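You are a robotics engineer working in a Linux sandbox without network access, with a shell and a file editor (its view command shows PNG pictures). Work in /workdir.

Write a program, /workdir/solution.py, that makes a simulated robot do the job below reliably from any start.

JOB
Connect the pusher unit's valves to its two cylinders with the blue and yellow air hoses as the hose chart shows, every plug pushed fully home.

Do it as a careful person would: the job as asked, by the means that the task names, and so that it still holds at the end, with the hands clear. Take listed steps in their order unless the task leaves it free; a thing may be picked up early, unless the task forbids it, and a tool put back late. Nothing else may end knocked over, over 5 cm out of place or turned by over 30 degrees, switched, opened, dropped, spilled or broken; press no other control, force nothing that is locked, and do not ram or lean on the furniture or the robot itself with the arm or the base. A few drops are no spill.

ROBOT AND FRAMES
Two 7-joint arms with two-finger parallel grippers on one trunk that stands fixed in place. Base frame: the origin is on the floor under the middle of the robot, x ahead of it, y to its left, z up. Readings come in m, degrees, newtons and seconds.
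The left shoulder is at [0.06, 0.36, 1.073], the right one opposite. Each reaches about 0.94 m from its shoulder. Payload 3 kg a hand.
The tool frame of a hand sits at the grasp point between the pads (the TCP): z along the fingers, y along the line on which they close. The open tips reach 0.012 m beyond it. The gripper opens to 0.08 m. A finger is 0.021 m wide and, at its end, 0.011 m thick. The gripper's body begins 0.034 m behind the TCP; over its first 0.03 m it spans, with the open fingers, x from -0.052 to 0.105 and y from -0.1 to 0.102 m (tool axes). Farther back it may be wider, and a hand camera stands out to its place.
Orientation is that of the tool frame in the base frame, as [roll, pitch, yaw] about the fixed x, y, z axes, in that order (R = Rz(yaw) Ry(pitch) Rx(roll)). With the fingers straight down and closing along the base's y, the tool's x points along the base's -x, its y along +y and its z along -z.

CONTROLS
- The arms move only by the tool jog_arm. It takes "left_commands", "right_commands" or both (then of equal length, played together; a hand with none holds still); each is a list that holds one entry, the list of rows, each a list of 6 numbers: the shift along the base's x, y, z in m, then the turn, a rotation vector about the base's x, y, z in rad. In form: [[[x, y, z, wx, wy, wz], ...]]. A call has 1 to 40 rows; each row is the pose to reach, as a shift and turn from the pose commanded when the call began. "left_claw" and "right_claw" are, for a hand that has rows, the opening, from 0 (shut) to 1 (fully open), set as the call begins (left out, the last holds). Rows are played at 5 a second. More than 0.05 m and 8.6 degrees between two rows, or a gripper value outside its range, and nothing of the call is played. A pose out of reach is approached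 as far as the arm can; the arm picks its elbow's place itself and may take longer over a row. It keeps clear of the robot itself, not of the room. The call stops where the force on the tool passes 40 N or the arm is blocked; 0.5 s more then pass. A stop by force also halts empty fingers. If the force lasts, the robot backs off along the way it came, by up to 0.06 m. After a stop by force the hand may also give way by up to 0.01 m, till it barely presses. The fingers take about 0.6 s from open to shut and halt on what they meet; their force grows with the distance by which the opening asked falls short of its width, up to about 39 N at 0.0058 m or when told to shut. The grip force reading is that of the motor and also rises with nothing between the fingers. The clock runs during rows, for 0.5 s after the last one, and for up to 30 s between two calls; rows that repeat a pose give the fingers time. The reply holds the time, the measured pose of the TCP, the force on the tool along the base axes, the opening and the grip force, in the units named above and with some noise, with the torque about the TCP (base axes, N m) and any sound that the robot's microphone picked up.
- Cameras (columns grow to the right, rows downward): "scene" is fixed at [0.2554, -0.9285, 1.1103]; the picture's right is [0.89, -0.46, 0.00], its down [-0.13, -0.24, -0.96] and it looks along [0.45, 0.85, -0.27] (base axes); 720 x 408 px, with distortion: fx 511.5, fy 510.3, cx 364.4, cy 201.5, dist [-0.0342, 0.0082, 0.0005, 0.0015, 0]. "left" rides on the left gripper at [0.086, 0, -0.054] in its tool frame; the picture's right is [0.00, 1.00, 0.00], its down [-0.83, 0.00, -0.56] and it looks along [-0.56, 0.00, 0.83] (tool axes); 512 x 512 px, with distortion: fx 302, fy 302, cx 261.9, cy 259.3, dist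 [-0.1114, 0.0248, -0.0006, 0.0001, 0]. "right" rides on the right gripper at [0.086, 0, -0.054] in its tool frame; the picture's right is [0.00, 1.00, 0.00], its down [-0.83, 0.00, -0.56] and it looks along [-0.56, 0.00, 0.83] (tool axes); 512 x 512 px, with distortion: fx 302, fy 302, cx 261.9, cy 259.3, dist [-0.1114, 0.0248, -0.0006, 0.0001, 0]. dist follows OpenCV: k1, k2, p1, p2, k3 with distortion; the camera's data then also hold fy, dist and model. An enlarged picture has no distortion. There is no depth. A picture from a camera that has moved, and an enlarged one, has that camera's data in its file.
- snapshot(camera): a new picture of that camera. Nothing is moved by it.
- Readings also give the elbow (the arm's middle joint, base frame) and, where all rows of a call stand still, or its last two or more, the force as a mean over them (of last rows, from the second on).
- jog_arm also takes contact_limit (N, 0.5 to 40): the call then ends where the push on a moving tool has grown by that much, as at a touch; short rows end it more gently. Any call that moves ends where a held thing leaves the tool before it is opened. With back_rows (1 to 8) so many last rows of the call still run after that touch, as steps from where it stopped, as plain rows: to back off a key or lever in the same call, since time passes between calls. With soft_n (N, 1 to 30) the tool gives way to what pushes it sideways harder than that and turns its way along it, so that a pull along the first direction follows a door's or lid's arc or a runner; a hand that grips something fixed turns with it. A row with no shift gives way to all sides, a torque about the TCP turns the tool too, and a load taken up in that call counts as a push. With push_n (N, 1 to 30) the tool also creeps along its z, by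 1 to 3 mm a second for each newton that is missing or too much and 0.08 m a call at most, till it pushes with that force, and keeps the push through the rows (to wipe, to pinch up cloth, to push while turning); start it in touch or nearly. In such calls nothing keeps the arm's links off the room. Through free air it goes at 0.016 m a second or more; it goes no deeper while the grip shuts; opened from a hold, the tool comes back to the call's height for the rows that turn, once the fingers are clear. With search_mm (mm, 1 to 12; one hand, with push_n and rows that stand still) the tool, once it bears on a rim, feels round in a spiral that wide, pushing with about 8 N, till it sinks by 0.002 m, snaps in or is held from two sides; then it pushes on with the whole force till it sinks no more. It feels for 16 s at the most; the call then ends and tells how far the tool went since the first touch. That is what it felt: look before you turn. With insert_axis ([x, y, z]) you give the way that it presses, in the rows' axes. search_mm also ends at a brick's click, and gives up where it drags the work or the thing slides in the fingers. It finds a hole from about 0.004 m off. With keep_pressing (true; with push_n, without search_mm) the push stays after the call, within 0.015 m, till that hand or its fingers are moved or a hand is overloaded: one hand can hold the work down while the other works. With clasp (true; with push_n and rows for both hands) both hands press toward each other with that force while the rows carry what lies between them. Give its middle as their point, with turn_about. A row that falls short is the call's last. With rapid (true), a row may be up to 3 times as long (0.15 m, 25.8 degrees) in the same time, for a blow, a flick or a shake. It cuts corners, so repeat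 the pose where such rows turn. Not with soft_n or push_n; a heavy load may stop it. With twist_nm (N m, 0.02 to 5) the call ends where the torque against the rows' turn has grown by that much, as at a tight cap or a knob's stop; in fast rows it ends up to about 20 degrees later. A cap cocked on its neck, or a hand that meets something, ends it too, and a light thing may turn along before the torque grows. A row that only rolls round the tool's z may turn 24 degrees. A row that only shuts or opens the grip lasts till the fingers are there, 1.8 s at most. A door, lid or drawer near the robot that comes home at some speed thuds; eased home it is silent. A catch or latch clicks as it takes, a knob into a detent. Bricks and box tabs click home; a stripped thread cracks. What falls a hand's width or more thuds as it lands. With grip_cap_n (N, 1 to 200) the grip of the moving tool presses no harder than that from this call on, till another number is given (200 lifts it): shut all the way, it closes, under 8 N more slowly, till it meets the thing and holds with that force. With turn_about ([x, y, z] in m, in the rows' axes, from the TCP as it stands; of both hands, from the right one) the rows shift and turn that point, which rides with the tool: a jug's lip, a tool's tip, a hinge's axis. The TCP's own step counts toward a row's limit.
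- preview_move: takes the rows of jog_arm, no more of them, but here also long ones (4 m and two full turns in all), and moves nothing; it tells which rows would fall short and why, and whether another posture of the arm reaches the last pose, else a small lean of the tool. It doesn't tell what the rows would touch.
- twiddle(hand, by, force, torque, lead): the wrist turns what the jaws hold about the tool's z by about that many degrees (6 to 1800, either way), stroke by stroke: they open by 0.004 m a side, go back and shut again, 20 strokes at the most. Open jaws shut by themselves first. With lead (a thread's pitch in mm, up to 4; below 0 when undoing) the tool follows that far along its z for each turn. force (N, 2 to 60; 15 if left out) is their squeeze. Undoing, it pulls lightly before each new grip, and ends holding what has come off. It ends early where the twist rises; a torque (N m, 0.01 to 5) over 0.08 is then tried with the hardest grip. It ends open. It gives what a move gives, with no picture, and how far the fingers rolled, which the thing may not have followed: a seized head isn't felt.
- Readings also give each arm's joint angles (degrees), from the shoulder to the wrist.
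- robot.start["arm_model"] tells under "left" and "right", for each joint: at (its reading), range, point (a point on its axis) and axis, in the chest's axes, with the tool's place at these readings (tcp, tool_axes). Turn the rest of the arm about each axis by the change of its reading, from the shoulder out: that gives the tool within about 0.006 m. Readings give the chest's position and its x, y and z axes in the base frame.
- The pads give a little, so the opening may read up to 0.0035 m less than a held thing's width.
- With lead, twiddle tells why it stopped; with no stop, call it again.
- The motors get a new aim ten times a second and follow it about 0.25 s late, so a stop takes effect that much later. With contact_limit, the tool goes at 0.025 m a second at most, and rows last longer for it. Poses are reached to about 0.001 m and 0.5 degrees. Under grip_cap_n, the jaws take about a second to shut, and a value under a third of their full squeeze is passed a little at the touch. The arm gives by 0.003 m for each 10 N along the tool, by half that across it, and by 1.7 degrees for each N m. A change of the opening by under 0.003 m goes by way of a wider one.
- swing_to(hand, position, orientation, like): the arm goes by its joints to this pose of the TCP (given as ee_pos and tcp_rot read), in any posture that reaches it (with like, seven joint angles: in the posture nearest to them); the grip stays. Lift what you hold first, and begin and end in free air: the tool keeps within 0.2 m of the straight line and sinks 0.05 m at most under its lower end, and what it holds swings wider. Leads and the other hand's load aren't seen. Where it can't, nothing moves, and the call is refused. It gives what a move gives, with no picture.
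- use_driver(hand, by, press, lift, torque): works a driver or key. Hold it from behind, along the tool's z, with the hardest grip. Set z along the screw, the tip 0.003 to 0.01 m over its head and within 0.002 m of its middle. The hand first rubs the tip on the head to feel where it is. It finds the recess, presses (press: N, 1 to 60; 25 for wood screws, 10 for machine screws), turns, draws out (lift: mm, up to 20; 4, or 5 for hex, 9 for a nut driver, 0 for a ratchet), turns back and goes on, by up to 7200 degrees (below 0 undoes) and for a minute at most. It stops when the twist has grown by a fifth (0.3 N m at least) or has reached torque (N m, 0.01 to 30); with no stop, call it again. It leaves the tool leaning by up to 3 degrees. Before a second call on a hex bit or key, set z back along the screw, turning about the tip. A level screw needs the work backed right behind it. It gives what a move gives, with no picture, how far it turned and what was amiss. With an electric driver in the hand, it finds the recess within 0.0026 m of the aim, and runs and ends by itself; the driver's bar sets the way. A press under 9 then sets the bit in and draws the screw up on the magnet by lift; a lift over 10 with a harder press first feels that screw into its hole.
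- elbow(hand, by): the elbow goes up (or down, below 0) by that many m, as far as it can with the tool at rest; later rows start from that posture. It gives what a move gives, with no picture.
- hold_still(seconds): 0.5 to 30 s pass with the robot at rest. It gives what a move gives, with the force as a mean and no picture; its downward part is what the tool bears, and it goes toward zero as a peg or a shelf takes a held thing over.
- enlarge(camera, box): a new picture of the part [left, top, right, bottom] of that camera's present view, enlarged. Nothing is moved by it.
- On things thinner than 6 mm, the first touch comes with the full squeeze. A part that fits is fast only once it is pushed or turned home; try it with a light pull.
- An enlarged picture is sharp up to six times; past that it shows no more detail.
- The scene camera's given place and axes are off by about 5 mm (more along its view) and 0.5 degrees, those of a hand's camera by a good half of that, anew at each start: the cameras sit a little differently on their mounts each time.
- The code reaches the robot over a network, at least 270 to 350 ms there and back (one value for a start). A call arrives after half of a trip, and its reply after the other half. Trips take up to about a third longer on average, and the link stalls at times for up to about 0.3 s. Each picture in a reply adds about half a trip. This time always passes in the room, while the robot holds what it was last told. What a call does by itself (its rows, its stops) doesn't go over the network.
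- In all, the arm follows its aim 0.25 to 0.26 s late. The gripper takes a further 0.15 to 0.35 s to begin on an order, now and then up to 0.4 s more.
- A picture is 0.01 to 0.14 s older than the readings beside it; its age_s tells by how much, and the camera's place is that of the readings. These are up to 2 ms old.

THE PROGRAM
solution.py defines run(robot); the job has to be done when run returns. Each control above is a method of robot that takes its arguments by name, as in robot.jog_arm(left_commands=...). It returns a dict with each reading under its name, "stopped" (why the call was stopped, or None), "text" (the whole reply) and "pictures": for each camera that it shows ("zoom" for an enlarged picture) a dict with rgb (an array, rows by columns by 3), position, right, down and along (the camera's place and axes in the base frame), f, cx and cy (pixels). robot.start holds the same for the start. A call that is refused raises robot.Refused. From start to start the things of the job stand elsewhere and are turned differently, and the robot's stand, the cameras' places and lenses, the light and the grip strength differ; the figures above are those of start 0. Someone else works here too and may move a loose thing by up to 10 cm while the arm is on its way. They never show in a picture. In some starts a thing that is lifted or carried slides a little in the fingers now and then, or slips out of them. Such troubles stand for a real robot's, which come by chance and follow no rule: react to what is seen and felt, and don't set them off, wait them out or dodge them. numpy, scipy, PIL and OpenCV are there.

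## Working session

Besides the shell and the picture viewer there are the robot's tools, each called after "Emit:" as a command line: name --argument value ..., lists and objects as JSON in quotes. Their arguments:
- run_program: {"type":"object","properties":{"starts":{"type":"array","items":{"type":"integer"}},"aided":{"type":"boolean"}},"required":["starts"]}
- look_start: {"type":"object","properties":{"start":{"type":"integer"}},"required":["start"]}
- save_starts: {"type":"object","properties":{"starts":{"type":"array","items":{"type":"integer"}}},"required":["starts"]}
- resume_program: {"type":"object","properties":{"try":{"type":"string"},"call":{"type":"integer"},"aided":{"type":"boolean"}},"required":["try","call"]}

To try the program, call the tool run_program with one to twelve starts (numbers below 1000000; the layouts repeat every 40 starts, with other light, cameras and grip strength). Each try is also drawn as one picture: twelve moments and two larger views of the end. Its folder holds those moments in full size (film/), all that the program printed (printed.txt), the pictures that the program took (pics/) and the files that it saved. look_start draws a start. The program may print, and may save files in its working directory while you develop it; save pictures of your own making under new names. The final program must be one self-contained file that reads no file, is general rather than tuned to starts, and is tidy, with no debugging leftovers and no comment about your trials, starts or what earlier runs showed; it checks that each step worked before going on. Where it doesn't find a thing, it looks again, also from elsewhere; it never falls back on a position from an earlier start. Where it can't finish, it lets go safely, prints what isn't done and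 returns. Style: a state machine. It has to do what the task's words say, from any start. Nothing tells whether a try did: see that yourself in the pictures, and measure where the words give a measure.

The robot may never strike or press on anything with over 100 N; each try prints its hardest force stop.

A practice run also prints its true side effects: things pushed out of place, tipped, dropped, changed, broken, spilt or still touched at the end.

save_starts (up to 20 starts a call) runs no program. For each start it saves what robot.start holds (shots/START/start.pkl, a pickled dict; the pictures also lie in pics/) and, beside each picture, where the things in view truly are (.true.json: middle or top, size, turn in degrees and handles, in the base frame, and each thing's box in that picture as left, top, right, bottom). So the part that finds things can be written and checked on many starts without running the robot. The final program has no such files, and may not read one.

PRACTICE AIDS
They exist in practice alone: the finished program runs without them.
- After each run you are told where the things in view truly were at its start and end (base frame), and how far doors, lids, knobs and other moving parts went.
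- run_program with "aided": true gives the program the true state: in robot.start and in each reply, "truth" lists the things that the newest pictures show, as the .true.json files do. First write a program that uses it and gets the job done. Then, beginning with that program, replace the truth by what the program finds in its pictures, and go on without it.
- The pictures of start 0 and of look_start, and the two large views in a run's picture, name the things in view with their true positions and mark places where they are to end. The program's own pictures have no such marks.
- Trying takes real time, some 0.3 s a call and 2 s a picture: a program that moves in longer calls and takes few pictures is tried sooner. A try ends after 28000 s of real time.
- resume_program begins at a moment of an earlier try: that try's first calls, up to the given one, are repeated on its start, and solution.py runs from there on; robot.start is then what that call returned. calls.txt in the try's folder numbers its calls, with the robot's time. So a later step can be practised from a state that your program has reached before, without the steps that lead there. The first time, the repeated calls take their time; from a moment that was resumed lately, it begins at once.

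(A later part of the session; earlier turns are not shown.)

Emit:
run_program --starts '[3,4,6,7,8,9,10,11]'

```text
start 3: the program ran to its end; ended at 1593 s after 602 calls; force stops 0; side effects: none; picture: runs/012_start3/film.png
truly, at the start (base frame, m): blue air hose middle [0.598, -0.2, 0.743]; blue hose plug middle [0.584, -0.009, 0.747], turned -175.0 degrees; blue hose plug middle [0.615, -0.392, 0.747], turned 5.0 degrees; yellow air hose middle [0.75, -0.253, 0.743]; yellow hose plug middle [0.743, -0.061, 0.747], turned -177.0 degrees; yellow hose plug middle [0.76, -0.444, 0.747], turned 3.0 degrees; blue air hose middle [0.669, -0.196, 0.743]; blue hose plug middle [0.677, -0.004, 0.747], turned 178.0 degrees; blue hose plug middle [0.663, -0.388, 0.747], turned -2.0 degrees; yellow air hose middle [0.69, -0.103, 0.743]; yellow hose plug middle [0.684, 0.089, 0.747], turned -178.0 degrees; yellow hose plug middle [0.698, -0.294, 0.747], turned 2.0 degrees; guide pillar middle [0.7, 0.275, 0.784], turned 0.0 degrees; guide pillar middle [0.75, 0.275, 0.784], turned 0.0 degrees; guide pillar middle [0.8, 0.275, 0.784], turned 0.0 degrees; cavity insert middle [0.62, 0.365, 0.752], turned 6.0 degrees
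truly, at the end (base frame, m): blue air hose middle [0.685, -0.045, 0.759]; blue hose plug middle [0.784, -0.015, 0.775], turned -32.0 degrees; blue hose plug middle [0.787, -0.076, 0.776], turned 97.0 degrees; yellow air hose middle [0.678, -0.307, 0.743]; yellow hose plug middle [0.731, -0.124, 0.747], turned -24.0 degrees; yellow hose plug middle [0.669, -0.496, 0.747], turned -172.0 degrees; blue air hose middle [0.606, -0.295, 0.743]; blue hose plug middle [0.609, -0.104, 0.747], turned -7.0 degrees; blue hose plug middle [0.622, -0.486, 0.747], turned -173.0 degrees; yellow air hose middle [0.657, 0.006, 0.743]; yellow hose plug middle [0.654, 0.198, 0.747], turned 1.0 degrees; yellow hose plug middle [0.66, -0.186, 0.747], turned -177.0 degrees; guide pillar middle [0.7, 0.275, 0.784], turned 0.0 degrees; guide pillar middle [0.75, 0.275, 0.784], turned 0.0 degrees; guide pillar middle [0.8, 0.275, 0.784], turned 0.0 degrees; thick guide pillar middle [0.85, 0.275, 0.784], turned 0.0 degrees
Not done: the hose from pusher 1 BACK to 1B.
Not done: the hose from 2A to pusher 2 OUT.
Not done: the hose from 2B to pusher 2 BACK.
 rake shift shift shift shift shift rake shift shift shift shift shift shift 1A shift shift shift shift shift shift shift shift 1OUT[insert>with][withdraw>set_] reseat shift shift shift shift | real 2262

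start 4: the program ran to its end; ended at 1580 s after 591 calls; force stops 1, the hardest at 42 N; side effects: none; picture: runs/012_start4/film.png
truly, at the start (base frame, m): blue air hose middle [0.637, -0.288, 0.743]; blue hose plug middle [0.587, -0.103, 0.747], turned -165.0 degrees; blue hose plug middle [0.689, -0.473, 0.747], turned 15.0 degrees; yellow air hose middle [0.658, -0.111, 0.743]; yellow hose plug middle [0.672, 0.08, 0.747], turned 176.0 degrees; yellow hose plug middle [0.657, -0.303, 0.747], turned 3.0 degrees; blue air hose middle [0.7, -0.194, 0.746]; blue hose plug middle [0.789, -0.025, 0.747], turned 159.0 degrees; blue hose plug middle [0.587, -0.348, 0.747], turned -47.0 degrees; yellow air hose middle [0.703, -0.178, 0.745]; yellow hose plug middle [0.693, 0.013, 0.747], turned -177.0 degrees; yellow hose plug middle [0.719, -0.37, 0.747], turned 4.0 degrees; guide pillar middle [0.7, 0.225, 0.784], turned 0.0 degrees; cavity insert middle [0.62, 0.315, 0.752], turned 6.0 degrees
truly, at the end (base frame, m): blue air hose middle [0.587, -0.296, 0.743]; blue hose plug middle [0.577, -0.104, 0.747], turned -178.0 degrees; blue hose plug middle [0.595, -0.487, 0.747], turned 0.0 degrees; yellow air hose middle [0.669, -0.049, 0.756]; yellow hose plug middle [0.783, 0.025, 0.776], turned -90.0 degrees; yellow hose plug middle [0.655, -0.221, 0.747], turned -177.0 degrees; blue air hose middle [0.668, -0.11, 0.746]; blue hose plug middle [0.669, 0.076, 0.748], turned 175.0 degrees; blue hose plug middle [0.678, -0.299, 0.747], turned -2.0 degrees; yellow air hose middle [0.625, -0.353, 0.745]; yellow hose plug middle [0.603, -0.162, 0.747], turned 1.0 degrees; yellow hose plug middle [0.647, -0.542, 0.748], turned -173.0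 degrees; guide pillar middle [0.7, 0.225, 0.784], turned 0.0 degrees; guide pillar middle [0.75, 0.225, 0.784], turned 0.0 degrees; guide pillar middle [0.8, 0.225, 0.784], turned 0.0 degrees; thick guide pillar middle [0.85, 0.225, 0.784], turned 0.0 degrees
Not done: the hose from pusher 1 OUT to 1A.
Not done: the hose from pusher 1 BACK to 1B.
Not done: the hose from 2A to pusher 2 OUT.
Not done: the hose from 2B to pusher 2 BACK.
 rake shift shift shift rake shift shift shift shift[grip>set_] rake[descend>set_] shift[grip>set_] rake rake shift shift 1BACK rake shift rake shift shift? shift shift? shift shift shift shift shift | real 2352

start 6: the program ran to its end; ended at 938 s after 357 calls; force stops 2, the hardest at 40 N; side effects: none; picture: runs/012_start6/film.png
truly, at the start (base frame, m): blue air hose middle [0.62, -0.26, 0.743]; blue hose plug middle [0.613, -0.069, 0.747], turned -177.0 degrees; blue hose plug middle [0.63, -0.452, 0.747], turned 3.0 degrees; yellow air hose middle [0.683, -0.267, 0.743]; yellow hose plug middle [0.69, -0.076, 0.747], turned 178.0 degrees; yellow hose plug middle [0.677, -0.459, 0.747], turned -2.0 degrees; blue air hose middle [0.715, -0.079, 0.745]; blue hose plug middle [0.689, 0.111, 0.747], turned -173.0 degrees; blue hose plug middle [0.756, -0.266, 0.747], turned 12.0 degrees; yellow air hose middle [0.725, -0.162, 0.743]; yellow hose plug middle [0.744, 0.029, 0.747], turned 178.0 degrees; yellow hose plug middle [0.703, -0.352, 0.747], turned -5.0 degrees; guide pillar middle [0.7, 0.225, 0.784], turned 0.0 degrees; guide pillar middle [0.75, 0.225, 0.784], turned 0.0 degrees; bronze filter middle [0.705, -0.62, 0.757], turned 0.0 degrees; cavity insert middle [0.62, 0.315, 0.752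], turned 6.0 degrees
truly, at the end (base frame, m): blue air hose middle [0.687, -0.246, 0.761]; blue hose plug middle [0.787, -0.198, 0.776], turned -90.0 degrees; blue hose plug middle [0.787, -0.295, 0.776], turned -90.0 degrees; yellow air hose middle [0.691, -0.309, 0.758]; yellow hose plug middle [0.787, -0.234, 0.776], turned -88.0 degrees; yellow hose plug middle [0.787, -0.385, 0.776], turned -92.0 degrees; blue air hose middle [0.686, -0.095, 0.76]; blue hose plug middle [0.787, -0.065, 0.776], turned -89.0 degrees; blue hose plug middle [0.787, -0.126, 0.776], turned -92.0 degrees; yellow air hose middle [0.695, -0.069, 0.759]; yellow hose plug middle [0.787, 0.025, 0.776], turned -90.0 degrees; yellow hose plug middle [0.787, -0.162, 0.776], turned -91.0 degrees; bronze filter middle [0.705, -0.62, 0.757], turned 0.0 degrees; bronze filter middle [0.755, -0.62, 0.757], turned 0.0 degrees; bronze filter middle [0.805, -0.62, 0.757], turned 0.0 degrees; pick head body middle [0.625, -0.78, 0.769], turned -84.0 degrees
All four hoses are connected.
 rake[descend>set_] rake shift shift shift 2B 2BACK shift 2A shift 1B 1BACK 2OUT 1A 1OUT | real 1481

start 7: the program ran to its end; ended at 1347 s after 497 calls; force stops 0; side effects: none; picture: runs/012_start7/film.png
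truly, at the start (base frame, m): blue air hose middle [0.573, -0.072, 0.743]; blue hose plug middle [0.568, 0.12, 0.747], turned -178.0 degrees; blue hose plug middle [0.579, -0.264, 0.747], turned 2.0 degrees; yellow air hose middle [0.631, -0.117, 0.743]; yellow hose plug middle [0.623, 0.075, 0.747], turned -177.0 degrees; yellow hose plug middle [0.641, -0.309, 0.747], turned 3.0 degrees; blue air hose middle [0.66, -0.184, 0.743]; blue hose plug middle [0.657, 0.007, 0.747], turned -179.0 degrees; blue hose plug middle [0.665, -0.376, 0.747], turned 1.0 degrees; yellow air hose middle [0.753, -0.103, 0.743]; yellow hose plug middle [0.746, 0.089, 0.747], turned -177.0 degrees; yellow hose plug middle [0.763, -0.295, 0.747], turned 3.0 degrees; guide pillar middle [0.7, 0.275, 0.784], turned 0.0 degrees; guide pillar middle [0.75, 0.275, 0.784], turned 0.0 degrees; guide pillar middle [0.8, 0.275, 0.784], turned 0.0 degrees; cavity insert middle [0.62, 0.365, 0.752], turned 6.0 degrees
truly, at the end (base frame, m): blue air hose middle [0.686, -0.046, 0.759]; blue hose plug middle [0.787, -0.015, 0.776], turned 76.0 degrees; blue hose plug middle [0.787, -0.076, 0.776], turned 94.0 degrees; yellow air hose middle [0.695, -0.019, 0.758]; yellow hose plug middle [0.787, 0.075, 0.775], turned 64.0 degrees; yellow hose plug middle [0.787, -0.112, 0.776], turned 93.0 degrees; blue air hose middle [0.688, -0.197, 0.762]; blue hose plug middle [0.787, -0.148, 0.776], turned 90.0 degrees; blue hose plug middle [0.787, -0.245, 0.776], turned 89.0 degrees; yellow air hose middle [0.691, -0.259, 0.763]; yellow hose plug middle [0.787, -0.184, 0.776], turned 90.0 degrees; yellow hose plug middle [0.787, -0.335, 0.776], turned 90.0 degrees; bronze filter middle [0.705, -0.57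, 0.757], turned 0.0 degrees; bronze filter middle [0.755, -0.57, 0.757], turned 0.0 degrees; bronze filter middle [0.805, -0.57, 0.757], turned 0.0 degrees
All four hoses are connected.
 shift rake[descend>set_] rake[descend>set_] rake shift shift shift shift shift shift shift shift 1B 1BACK rake 2A 2OUT 2B 2BACK shift 1A 1OUT | real 1867

start 8: the program ran to its end; ended at 1444 s after 540 calls; force stops 1, the hardest at 40 N; side effects: none; picture: runs/012_start8/film.png
truly, at the start (base frame, m): blue air hose middle [0.588, -0.161, 0.743]; blue hose plug middle [0.592, 0.031, 0.747], turned 179.0 degrees; blue hose plug middle [0.586, -0.353, 0.747], turned -1.0 degrees; yellow air hose middle [0.739, -0.278, 0.743]; yellow hose plug middle [0.788, -0.093, 0.747], turned 160.0 degrees; yellow hose plug middle [0.725, -0.468, 0.747], turned 1.0 degrees; blue air hose middle [0.648, -0.247, 0.743]; blue hose plug middle [0.674, -0.057, 0.747], turned 172.0 degrees; blue hose plug middle [0.623, -0.437, 0.747], turned -8.0 degrees; yellow air hose middle [0.742, -0.115, 0.745]; yellow hose plug middle [0.734, 0.075, 0.747], turned -4.0 degrees; yellow hose plug middle [0.787, -0.3, 0.747], turned -150.0 degrees; guide pillar middle [0.7, 0.225, 0.784], turned 0.0 degrees
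truly, at the end (base frame, m): blue air hose middle [0.686, -0.095, 0.76]; blue hose plug middle [0.787, -0.065, 0.775], turned -89.0 degrees; blue hose plug middle [0.787, -0.126, 0.776], turned -90.0 degrees; yellow air hose middle [0.691, -0.308, 0.759]; yellow hose plug middle [0.787, -0.234, 0.776], turned 90.0 degrees; yellow hose plug middle [0.787, -0.385, 0.776], turned 94.0 degrees; blue air hose middle [0.686, -0.245, 0.76]; blue hose plug middle [0.787, -0.198, 0.776], turned -89.0 degrees; blue hose plug middle [0.784, -0.295, 0.775], turned -92.0 degrees; yellow air hose middle [0.695, -0.069, 0.759]; yellow hose plug middle [0.787, 0.025, 0.776], turned -52.0 degrees; yellow hose plug middle [0.787, -0.162, 0.776], turned 89.0 degrees; bronze filter middle [0.705, -0.62, 0.757], turned 0.0 degrees; bronze filter middle [0.755, -0.62, 0.757], turned 0.0 degrees; bronze filter middle [0.805, -0.62, 0.757], turned 0.0 degrees; pick head body middle [0.625, -0.78, 0.769], turned -84.0 degrees
All four hoses are connected.
 rake[descend>set_] rake shift shift shift? shift shift shift? shift? 1B? shift 1BACK shift shift shift 2B rake 2BACK 2A 2OUT 1A rake 1OUT | real 2128

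start 9: the program ran to its end; ended at 1636 s after 602 calls; force stops 0; side effects: none; picture: runs/012_start9/film.png
truly, at the start (base frame, m): blue air hose middle [0.653, -0.26, 0.745]; blue hose plug middle [0.59, -0.079, 0.747], turned 20.0 degrees; blue hose plug middle [0.704, -0.445, 0.747], turned -166.0 degrees; yellow air hose middle [0.645, -0.06, 0.745]; yellow hose plug middle [0.683, 0.128, 0.747], turned 169.0 degrees; yellow hose plug middle [0.59, -0.244, 0.747], turned -42.0 degrees; blue air hose middle [0.645, -0.194, 0.743]; blue hose plug middle [0.706, -0.012, 0.747], turned 163.0 degrees; blue hose plug middle [0.572, -0.371, 0.747], turned -27.0 degrees; yellow air hose middle [0.761, -0.138, 0.743]; yellow hose plug middle [0.761, 0.054, 0.747], turned -180.0 degrees; yellow hose plug middle [0.764, -0.33, 0.747], turned 1.0 degrees; guide pillar middle [0.7, 0.225, 0.784], turned 0.0 degrees; guide pillar middle [0.75, 0.225, 0.784], turned 0.0 degrees; guide pillar middle [0.8, 0.225, 0.784], turned 0.0 degrees; cavity insert middle [0.62, 0.315, 0.752], turned 6.0 degrees
truly, at the end (base frame, m): blue air hose middle [0.612, -0.006, 0.744]; blue hose plug middle [0.626, 0.179, 0.747], turned -33.0 degrees; blue hose plug middle [0.642, -0.195, 0.747], turned -166.0 degrees; yellow air hose middle [0.649, -0.28, 0.755]; yellow hose plug middle [0.576, -0.109, 0.747], turned 10.0 degrees; yellow hose plug middle [0.787, -0.385, 0.776], turned -91.0 degrees; blue air hose middle [0.604, -0.319, 0.743]; blue hose plug middle [0.613, -0.127, 0.747], turned 174.0 degrees; blue hose plug middle [0.605, -0.511, 0.747], turned -1.0 degrees; yellow air hose middle [0.762, -0.138, 0.743]; yellow hose plug middle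 [0.761, 0.054, 0.747], turned -179.0 degrees; yellow hose plug middle [0.764, -0.329, 0.747], turned 0.0 degrees; bronze filter middle [0.705, -0.62, 0.757], turned 0.0 degrees; bronze filter middle [0.755, -0.62, 0.757], turned 0.0 degrees; bronze filter middle [0.805, -0.62, 0.757], turned 0.0 degrees
Not done: the hose from pusher 1 OUT to 1A.
Not done: the hose from pusher 1 BACK to 1B.
Not done: the hose from 2A to pusher 2 OUT.
Not done: the hose from 2B to pusher 2 BACK.
 shift shift shift rake shift shift shift shift shift shift shift shift shift shift shift shift rake shift shift rake shift 2BACK shift shift shift shift shift? shift | real 2398

start 10: the program ran to its end; ended at 1528 s after 580 calls; force stops 1, the hardest at 40 N; side effects: none; picture: runs/012_start10/film.png
truly, at the start (base frame, m): blue air hose middle [0.59, -0.268, 0.743]; blue hose plug middle [0.597, -0.076, 0.747], turned 178.0 degrees; blue hose plug middle [0.584, -0.46, 0.747], turned -2.0 degrees; yellow air hose middle [0.728, -0.271, 0.743]; yellow hose plug middle [0.736, -0.079, 0.747], turned -180.0 degrees; yellow hose plug middle [0.713, -0.462, 0.747], turned -5.0 degrees; blue air hose middle [0.649, -0.117, 0.743]; blue hose plug middle [0.622, 0.073, 0.747], turned -171.0 degrees; blue hose plug middle [0.679, -0.306, 0.747], turned 9.0 degrees; yellow air hose middle [0.761, -0.177, 0.743]; yellow hose plug middle [0.75, 0.015, 0.747], turned -174.0 degrees; yellow hose plug middle [0.771, -0.369, 0.747], turned 3.0 degrees; bronze filter middle [0.705, -0.62, 0.757], turned 0.0 degrees; bronze filter middle [0.755, -0.62, 0.757], turned 0.0 degrees; pick head body middle [0.625, -0.78, 0.769], turned -84.0 degrees; bronze filter middle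 [0.805, -0.62, 0.757], turned 0.0 degrees
truly, at the end (base frame, m): blue air hose middle [0.604, -0.334, 0.743]; blue hose plug middle [0.604, -0.142, 0.747], turned -177.0 degrees; blue hose plug middle [0.598, -0.526, 0.747], turned -2.0 degrees; yellow air hose middle [0.677, -0.351, 0.752]; yellow hose plug middle [0.787, -0.234, 0.776], turned -81.0 degrees; yellow hose plug middle [0.673, -0.531, 0.747], turned -163.0 degrees; blue air hose middle [0.662, -0.04, 0.743]; blue hose plug middle [0.667, 0.152, 0.747], turned -180.0 degrees; blue hose plug middle [0.658, -0.232, 0.747], turned -1.0 degrees; yellow air hose middle [0.761, -0.177, 0.743]; yellow hose plug middle [0.75, 0.015, 0.747], turned -174.0 degrees; yellow hose plug middle [0.771, -0.369, 0.747], turned 3.0 degrees; bronze filter middle [0.705, -0.62, 0.757], turned 0.0 degrees; bronze filter middle [0.755, -0.62, 0.757], turned 0.0 degrees; bronze filter middle [0.805, -0.62, 0.757], turned 0.0 degrees
Not done: the hose from pusher 1 OUT to 1A.
Not done: the hose from pusher 1 BACK to 1B.
Not done: the hose from 2A to pusher 2 OUT.
Not done: the hose from 2B to pusher 2 BACK.
 rake shift shift shift shift shift shift shift shift shift shift shift rake[descend>set_] shift shift shift shift shift shift shift shift 2B shift shift shift shift shift shift | real 2098

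start 11: the program ran to its end; ended at 1803 s after 670 calls; force stops 0; side effects: air hose3 a on the floor; air hose3 b on the floor; picture: runs/012_start11/film.png
truly, at the start (base frame, m): blue air hose middle [0.727, -0.103, 0.743]; blue hose plug middle [0.704, 0.086, 0.747], turned 12.0 degrees; blue hose plug middle [0.715, -0.293, 0.747], turned 171.0 degrees; yellow air hose middle [0.624, -0.269, 0.745]; yellow hose plug middle [0.572, -0.087, 0.747], turned -152.0 degrees; yellow hose plug middle [0.628, -0.458, 0.747], turned -7.0 degrees; blue air hose middle [0.631, -0.188, 0.743]; blue hose plug middle [0.662, 0.001, 0.747], turned 170.0 degrees; blue hose plug middle [0.616, -0.379, 0.747], turned 0.0 degrees; yellow air hose middle [0.748, -0.22, 0.745]; yellow hose plug middle [0.673, -0.047, 0.747], turned -143.0 degrees; yellow hose plug middle [0.779, -0.408, 0.747], turned 1.0 degrees; guide pillar middle [0.7, 0.225, 0.784], turned 0.0 degrees; guide pillar middle [0.75, 0.225, 0.784], turned 0.0 degrees; guide pillar middle [0.8, 0.225, 0.784], turned 0.0 degrees; thick guide pillar middle [0.85, 0.225, 0.784], turned 0.0 degrees
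truly, at the end (base frame, m): blue air hose middle [0.686, -0.096, 0.759]; blue hose plug middle [0.787, -0.065, 0.776], turned 34.0 degrees; blue hose plug middle [0.787, -0.126, 0.776], turned 91.0 degrees; yellow air hose middle [0.691, -0.31, 0.758]; yellow hose plug middle [0.787, -0.234, 0.776], turned -84.0 degrees; yellow hose plug middle [0.787, -0.385, 0.776], turned 173.0 degrees; blue air hose middle [0.657, -0.353, 0.743]; blue hose plug middle [0.642, -0.162, 0.747], turned -176.0 degrees; blue hose plug middle [0.663, -0.545, 0.747], turned 3.0 degrees; yellow air hose middle [0.408, -0.068, 0.003]; yellow hose plug middle [0.548, -0.198, 0.007], turned -141.0 degrees; yellow hose plug middle [0.245, 0.03, 0.007], turned 66.0 degrees; guide pillar middle [0.7, 0.225, 0.784], turned 0.0 degrees; guide pillar middle [0.75, 0.225, 0.784], turned 0.0 degrees; guide pillar middle [0.8, 0.225, 0.784], turned 0.0 degrees; cavity insert middle [0.62, 0.315, 0.752], turned 6.0 degrees
Not done: the hose from pusher 1 BACK to 1B.
Not done: the hose from 2A to pusher 2 OUT.
 shift shift shift rake shift shift rake shift shift 2BACK shift shift shift shift shift shift shift shift? shift shift shift shift? 2B? shift? shift? 1A? 1OUT[insert>with][withdraw>set_]? reseat? | real 2515
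```

```bash
cd /workdir; for r in 3 8 11; do echo == $r; awk '/^   step (connect|reseat)/{p=$0} /^inspect|^insert|^test_hold|^withdraw/{f=1} /^release|^survey/{f=0} {if(f||/^   step (connect|reseat)/)print}' runs/012_start$r/log.txt | grep -v "view" | cut -c1-260 | awk '/^   step/{keep=($0~/OUT/)} keep' ; done | sed 's/   play //; s/{.*}//' | head -70
```

```text
== 3
   step connect 0 ('1A', None) 32 [-0.195, 0.314, -0.02, 92.53, 20.0] False pusher 1 OUT -1.09 cpu 0.3
inspect (call 480)
481 5 -> [-0.04, 0.115, 0.0198] [0.0, 20.0] at [-0.0428, 0.1141, 0.0176] [-0.1, 19.8] w 0.0126 F [-1.0, 0.4, 0.9]  t 1310.4  
   held: d [-0.0, 1.5, -0.0] tip [-0.0, 1.5, -0.4] dp -1.7 q 0.54
insert (call 482)
483 4 -> [-0.0352, 0.1135, 0.0073] [0.0, 21.7] at [-0.0346, 0.1147, 0.0085] [0.1, 21.8] w 0.0126 F [-0.7, -0.7, -2.4]  t 1313.3  
484 3 -> [-0.0352, 0.1135, 0.0073] [0.0, 21.7] at [-0.0345, 0.114, 0.0076] [0.1, 22.0] w 0.0126 F [-0.1, 0.4, -0.1]  t 1314.7  
485 3 -> [-0.0352, 0.1135, 0.0073] [0.0, 21.7] at [-0.0355, 0.1131, 0.007] [-0.2, 21.3] w 0.0126 F [-0.7, 0.0, 0.4]  t 1316.1  
486 23 -> [-0.0092, 0.1135, 0.0073] [0.0, 21.7] at [-0.0253, 0.1148, 0.0074] [-0.1, 21.1] w 0.0126 F [-1.8, 2.6, 1.6]  t 1319.7 stopped in row 14 (right hand): the force on the tool changed by as much as was asked; the commanded po
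withdraw (call 486)
487 9 -> [-0.04, 0.1148, 0.0074] [-0.1, 21.1] at [-0.0256, 0.1147, 0.0072] [-0.1, 21.5] w 0.0126 F [-1.3, 0.2, 0.9]  t 1321.2 stopped in row 3 (right hand): the force on the tool changed by as much as was asked; the commanded pose n
set_back (call 487)
   step reseat 0 ('pusher 1 OUT', '1A') 2 [-0.014, 0.115, 0.008, 0.0, 20.0] False pusher 1 OUT 0.00 cpu 0.0
insert (call 506)
507 6 -> [-0.009, 0.115, 0.0078] [0.0, 20.3] at [-0.0122, 0.1151, 0.0078] [-0.5, 19.8] w 0.0127 F [-9.5, -0.7, 1.9]  t 1364.4  
test_hold (call 507)
508 9 -> [-0.0202, 0.1151, 0.0078] [-0.5, 19.8] at [-0.0121, 0.1149, 0.0078] [-0.4, 20.1] w 0.0127 F [-0.5, -0.4, -0.4]  t 1366.5 stopped in row 6 (right hand): the force on the tool changed by as much as was asked; the commanded po
== 8
   step connect 0 ('2A', None) 32 [-0.194, -0.292, -0.02, -95.918, 20.0] False pusher 2 OUT -0.33 cpu 0.1
inspect (call 457)
458 5 -> [-0.04, -0.115, 0.0221] [0.0, 20.0] at [-0.0392, -0.1141, 0.0214] [0.0, 20.0] w 0.0124 F [0.1, 0.1, -0.1]  t 1244.5  
   held: d [-0.1, -0.6, 0.6] tip [-0.1, -0.6, 1.9] dp 6.0 q 0.74
insert (call 459)
460 4 -> [-0.0346, -0.1144, 0.0092] [0.0, 18.0] at [-0.0351, -0.1148, 0.0093] [0.1, 17.6] w 0.0124 F [0.0, 0.1, 0.2]  t 1247.4  
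461 3 -> [-0.0346, -0.1144, 0.0092] [0.0, 18.0] at [-0.0351, -0.1147, 0.0094] [0.2, 17.8] w 0.0124 F [-0.2, -0.2, -1.0]  t 1248.8  
462 3 -> [-0.0346, -0.1144, 0.0092] [0.0, 18.0] at [-0.0343, -0.1145, 0.009] [0.1, 18.3] w 0.0124 F [-0.1, -0.4, -0.4]  t 1250.3  
463 23 -> [-0.0086, -0.1144, 0.0092] [0.0, 18.0] at [-0.0195, -0.1142, 0.0095] [0.1, 17.9] w 0.0124 F [4.3, 0.9, -1.6]  t 1254.5 stopped in row 17 (right hand): the force on the tool changed by as much as was asked; the commanded p
test_hold (call 463)
464 9 -> [-0.0275, -0.1142, 0.0095] [0.1, 17.9] at [-0.0196, -0.1141, 0.0094] [0.0, 17.9] w 0.0124 F [0.8, 0.0, 0.4]  t 1256.0 stopped in row 3 (right hand): the force on the tool changed by as much as was asked; the commanded pose 
   step connect 0 ('1A', None) 32 [-0.206, 0.311, -0.02, 88.931, 20.0] False pusher 1 OUT -0.14 cpu 0.0
inspect (call 524)
525 5 -> [-0.04, 0.115, 0.0213] [0.0, 20.0] at [-0.0406, 0.1142, 0.0222] [0.2, 20.1] w 0.0128 F [-0.6, 1.1, 0.1]  t 1419.3  
   held: d [-0.0, -0.2, -0.2] tip [-0.0, -0.2, -0.7] dp -1.9 q 0.56
insert (call 526)
527 4 -> [-0.0353, 0.1152, 0.0089] [0.0, 21.9] at [-0.0353, 0.116, 0.0089] [-0.2, 21.7] w 0.0128 F [-0.5, -0.2, -1.3]  t 1422.0  
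528 3 -> [-0.0353, 0.1152, 0.0089] [0.0, 21.9] at [-0.0357, 0.1148, 0.0089] [0.1, 22.0] w 0.0128 F [-0.4, 0.0, 0.0]  t 1423.5  
529 24 -> [-0.0093, 0.1152, 0.0089] [0.0, 21.9] at [-0.0196, 0.1156, 0.0085] [0.3, 21.8] w 0.0128 F [-1.7, 2.1, -1.2]  t 1428.2 stopped in row 19 (right hand): the force on the tool changed by as much as was asked; the commanded po
test_hold (call 529)
530 9 -> [-0.0276, 0.1156, 0.0085] [0.3, 21.8] at [-0.0197, 0.1156, 0.0085] [0.3, 22.0] w 0.0128 F [-1.1, 2.6, 0.2]  t 1429.8 stopped in row 4 (right hand): the force on the tool changed by as much as was asked; the commanded pose n
== 11
   step connect 0 ('1A', None) 32 [-0.159, 0.323, -0.02, 77.306, 20.0] False pusher 1 OUT -0.81 cpu 2.7
inspect (call 616)
617 5 -> [-0.04, 0.115, 0.02] [0.0, 19.8] at [-0.0405, 0.1142, 0.0196] [-0.2, 19.7] w 0.0124 F [0.3, -0.5, -0.3]  t 1687.9  
   held: d [-0.0, -0.6, -0.6] tip [-0.0, -0.6, -1.4] dp -3.5 q 0.56
insert (call 618)
619 4 -> [-0.0355, 0.1155, 0.0075] [0.0, 23.3] at [-0.0352, 0.1168, 0.0081] [0.4, 23.3] w 0.0124 F [-0.7, 0.2, 0.2]  t 1690.9  
620 3 -> [-0.0355, 0.1155, 0.0075] [0.0, 23.3] at [-0.0357, 0.1154, 0.0068] [-0.1, 23.3] w 0.0124 F [-0.8, 0.6, 0.0]  t 1692.3  
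621 3 -> [-0.0355, 0.1155, 0.0075] [0.0, 23.3] at [-0.0357, 0.1153, 0.0081] [-0.1, 23.3] w 0.0124 F [1.3, 0.2, -1.0]  t 1693.7  
622 23 -> [-0.0095, 0.1155, 0.0075] [0.0, 23.3] at [-0.0223, 0.1161, 0.0071] [-0.3, 22.8] w 0.0124 F [3.3, 1.4, -1.0]  t 1697.8 stopped in row 16 (right hand): the force on the tool changed by as much as was asked; the commanded po
withdraw (call 622)
623 10 -> [-0.04, 0.1161, 0.0071] [-0.3, 22.8] at [-0.0225, 0.1158, 0.0068] [0.1, 23.3] w 0.0124 F [-0.6, -0.2, 0.6]  t 1699.1 stopped in row 2 (right hand): the force on the tool changed by as much as was asked; the commanded pose 
set_back (call 623)
   step reseat 0 ('pusher 1 OUT', '1A') 2 [-0.023, 0.115, 0.008, 0.0, 20.0] False pusher 1 OUT 0.00 cpu 0.0
insert (call 650)
651 13 -> [-0.009, 0.115, 0.0078] [0.0, 19.9] at [-0.0204, 0.1158, 0.0082] [0.2, 19.3] w 0.0124 F [-1.6, 3.1, -0.3]  t 1766.2 stopped in row 8 (right hand): the force on the tool changed by as much as was asked; the commanded pose 
test_hold (call 651)
652 9 -> [-0.0284, 0.1158, 0.0082] [0.2, 19.3] at [-0.0206, 0.1158, 0.008] [0.3, 19.7] w 0.0124 F [-0.6, 1.5, 0.2]  t 1767.7 stopped in row 3 (right hand): the force on the tool changed by as much as was asked; the commanded pose no
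```

```bash
cd /workdir && grep -h -B3 -A1 -i "force on\|40 N\|blocked" runs/012_start*/log.txt | cut -c1-300 | head -40; python3 dev/logv.py runs/012_start9 0 17
```

```text
   play 25 6 -> [-0.0501, -0.1437, -0.0031] [20.9, 20.0] at [-0.0496, -0.1432, -0.0021] [20.7, 20.1] w 0.0001 F [0.1, -0.2, 0.6] {'contact_limit': 6} t 60.4  
   play 26 3 -> [-0.0501, -0.1437, -0.0031] [20.9, 20.0] at [-0.0506, -0.1441, -0.0031] [21.2, 20.1] w 0.0001 F [-0.3, -0.3, 0.1] {'contact_limit': 6} t 61.9  
   play 27 3 -> [-0.0501, -0.1437, -0.0031] [20.9, 20.0] at [-0.0496, -0.1433, -0.0028] [20.7, 20.0] w 0.0001 F [0.4, 0.2, -0.3] {'contact_limit': 6} t 63.3  
   play 28 17 -> [-0.0501, -0.1437, -0.0251] [20.9, 20.0] at [-0.0508, -0.1437, -0.0201] [21.2, 19.9] w 0.0001 F [-0.6, 0.0, 1.0] {'contact_limit': 4} t 67.2 stopped in row 15 (right hand): the force on the tool changed by as much as was asked; the commanded pose now  
   play 29 1 -> [-0.0501, -0.1437, -0.0186] [20.9, 20.0] at [-0.0495, -0.1436, -0.0188] [20.6, 20.0] w 0.0001 F [0.5, -1.3, -0.3] {} t 68.2  
--
   play 43 6 -> [-0.1732, -0.3146, -0.0031] [-81.4, 20.0] at [-0.1727, -0.3143, -0.0037] [-81.1, 20.2] w 0.0223 F [0.5, -0.8, 0.1] {'contact_limit': 6} t 115.0  
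   play 44 3 -> [-0.1732, -0.3146, -0.0031] [-81.4, 20.0] at [-0.1731, -0.3154, -0.0026] [-81.7, 19.7] w 0.0223 F [-0.1, 0.0, -0.3] {'contact_limit': 6} t 116.4  
   play 45 3 -> [-0.1732, -0.3146, -0.0031] [-81.4, 20.0] at [-0.1728, -0.3138, -0.0036] [-81.2, 19.9] w 0.0223 F [-1.3, 0.2, -0.5] {'contact_limit': 6} t 117.8  
   play 46 17 -> [-0.1732, -0.3146, -0.0251] [-81.4, 20.0] at [-0.1731, -0.3147, -0.0202] [-81.1, 20.2] w 0.0223 F [0.9, 0.6, 0.3] {'contact_limit': 4} t 121.5 stopped in row 14 (right hand): the force on the tool changed by as much as was asked; the commanded pose now  
   play 47 1 -> [-0.1732, -0.3146, -0.0196] [-81.4, 20.0] at [-0.1739, -0.3153, -0.02] [-81.6, 20.2] w 0.0223 F [1.1, -0.2, 0.3] {} t 122.5  
--
descend (call 63)
   play 64 6 -> [-0.1676, -0.1671, -0.006] [-102.3, 0.0] at [-0.167, -0.1677, -0.0061] [-102.4, -0.2] w 0.0224 F [0.3, 0.5, -0.3] {'contact_limit': 6} t 175.0  
   play 65 3 -> [-0.1676, -0.1671, -0.006] [-102.3, 0.0] at [-0.1677, -0.1671, -0.0061] [-102.4, 0.1] w 0.0224 F [0.8, 0.1, -0.2] {'contact_limit': 6} t 176.4  
   play 66 17 -> [-0.1676, -0.1671, -0.028] [-102.3, 0.0] at [-0.1674, -0.1669, -0.023] [-102.1, 0.2] w 0.0224 F [-0.6, 0.5, 0.2] {'contact_limit': 4} t 180.2 stopped in row 15 (right hand): the force on the tool changed by as much as was asked; the commanded pose now  
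   play 67 1 -> [-0.1676, -0.1671, -0.0224] [-102.3, 0.0] at [-0.1681, -0.1674, -0.023] [-102.0, 0.2] w 0.0224 F [-0.6, 0.4, -0.2] {} t 181.3  
--
   view 25 call 83
descend (call 83)
   play 84 6 -> [-0.1725, 0.2416, -0.0031] [101.1, 20.0] at [-0.1724, 0.2417, -0.0032] [101.2, 20.0] w 0.0223 F [0.3, -0.1, -0.5] {'contact_limit': 6} t 231.8  
   play 85 17 -> [-0.1725, 0.2416, -0.0251] [101.1, 20.0] at [-0.1719, 0.242, -0.0201] [100.7, 20.1] w 0.0223 F [0.9, 0.7, 0.2] {'contact_limit': 4} t 235.8 stopped in row 15 (right hand): the force on the tool changed by as much as was asked; the commanded pose now  
   play 86 1 -> [-0.1725, 0.2416, -0.0195] [101.1, 20.0] at [-0.1725, 0.2411, -0.02] [101.2, 20.0] w 0.0223 F [0.4, -0.1, -0.2] {} t 236.9  
--
   play 103 6 -> [-0.2105, -0.2701, -0.006] [-92.3, 0.0] at [-0.2109, -0.27, -0.0072] [-91.8, 0.2] w 0.0224 F [0.0, 0.1, -0.6] {'contact_limit': 6} t 284.5  
   play 104 3 -> [-0.2105, -0.2701, -0.006] [-92.3, 0.0] at [-0.2099, -0.2703, -0.0057] [-92.3, -0.0] w 0.0224 F [-0.3, 0.0, 0.2] {'contact_limit': 6} t 285.9  
   play 105 3 -> [-0.2105, -0.2701, -0.006] [-92.3, 0.0] at [-0.2106, -0.2696, -0.0056] [-92.3, 0.2] w 0.0224 F [0.4, -0.5, -0.4] {'contact_limit': 6} t 287.4  
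   play 106 17 -> [-0.2105, -0.2701, -0.028] [-92.3, 0.0] at [-0.2105, -0.2703, -0.0232] [-92.3, -0.2] w 0.0224 F [0.4, -0.2, 0.5] {'contact_limit': 4} t 290.9 stopped in row 14 (right hand): the force on the tool passed its limit at 40 N (the readings are from after th 
   play 107 1 -> [-0.2105, -0.2701, -0.0226] [-92.3, 0.0] at [-0.2105, -0.2704, -0.0232] [-92.3, -0.2] w 0.0224 F [-0.1, 0.8, 0.1] {} t 292.0  
--
descend (call 123)
   play 124 6 -> [-0.1413, -0.3154, -0.006] [-95.5, 0.0] at [-0.1414, -0.3159, -0.0065] [-95.6, -0.1] w 0.0216 F [0.3, 0.2, 0.7] {'contact_limit': 6} t 341.3  
   play 125 3 -> [-0.1413, -0.3154, -0.006] [-95.5, 0.0] at [-0.1408, -0.3156, -0.0061] [-95.3, 0.1] w 0.0216 F [0.4, 0.2, -0.8] {'contact_limit': 6} t 342.7  
   play 126 17 -> [-0.1413, -0.3154, -0.028] [-95.5, 0.0] at [-0.141, -0.3147, -0.0231] [-95.3, 0.1] w 0.0216 F [0.0, -0.8, 0.5] {'contact_limit': 4} t 346.5 stopped in row 15 (right hand): the force on the tool changed by as much as was asked; the commanded pose now  
   play 127 1 -> [-0.1413, -0.3154, -0.0225] [-95.5, 0.0] at [-0.1418, -0.3158, -0.0231] [-95.8, -0.3] w 0.0216 F [0.2, 0.7, 1.5] {} t 347.5  
--
descend (call 143)
   play 144 6 -> [-0.1568, -0.0368, -0.0031] [-97.5, 20.0] at [-0.1573, -0.0361, -0.0031] [-97.3, 20.2] w 0.0223 F [0.0, 0.0, -0.2] {'contact_limit': 6} t 395.5  
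   play 145 3 -> [-0.1568, -0.0368, -0.0031] [-97.5, 20.0] at [-0.1566, -0.0371, -0.003] [-97.4, 19.9] w 0.0223 F [0.2, 0.0, 0.0] {'contact_limit': 6} t 396.9  
   play 146 17 -> [-0.1568, -0.0368, -0.0251] [-97.5, 20.0] at [-0.1565, -0.037, -0.0201] [-97.4, 19.9] w 0.0223 F [0.4, -0.2, 0.1] {'contact_limit': 4} t 400.8 stopped in row 15 (right hand): the force on the tool changed by as much as was asked; the commanded pose now  
```

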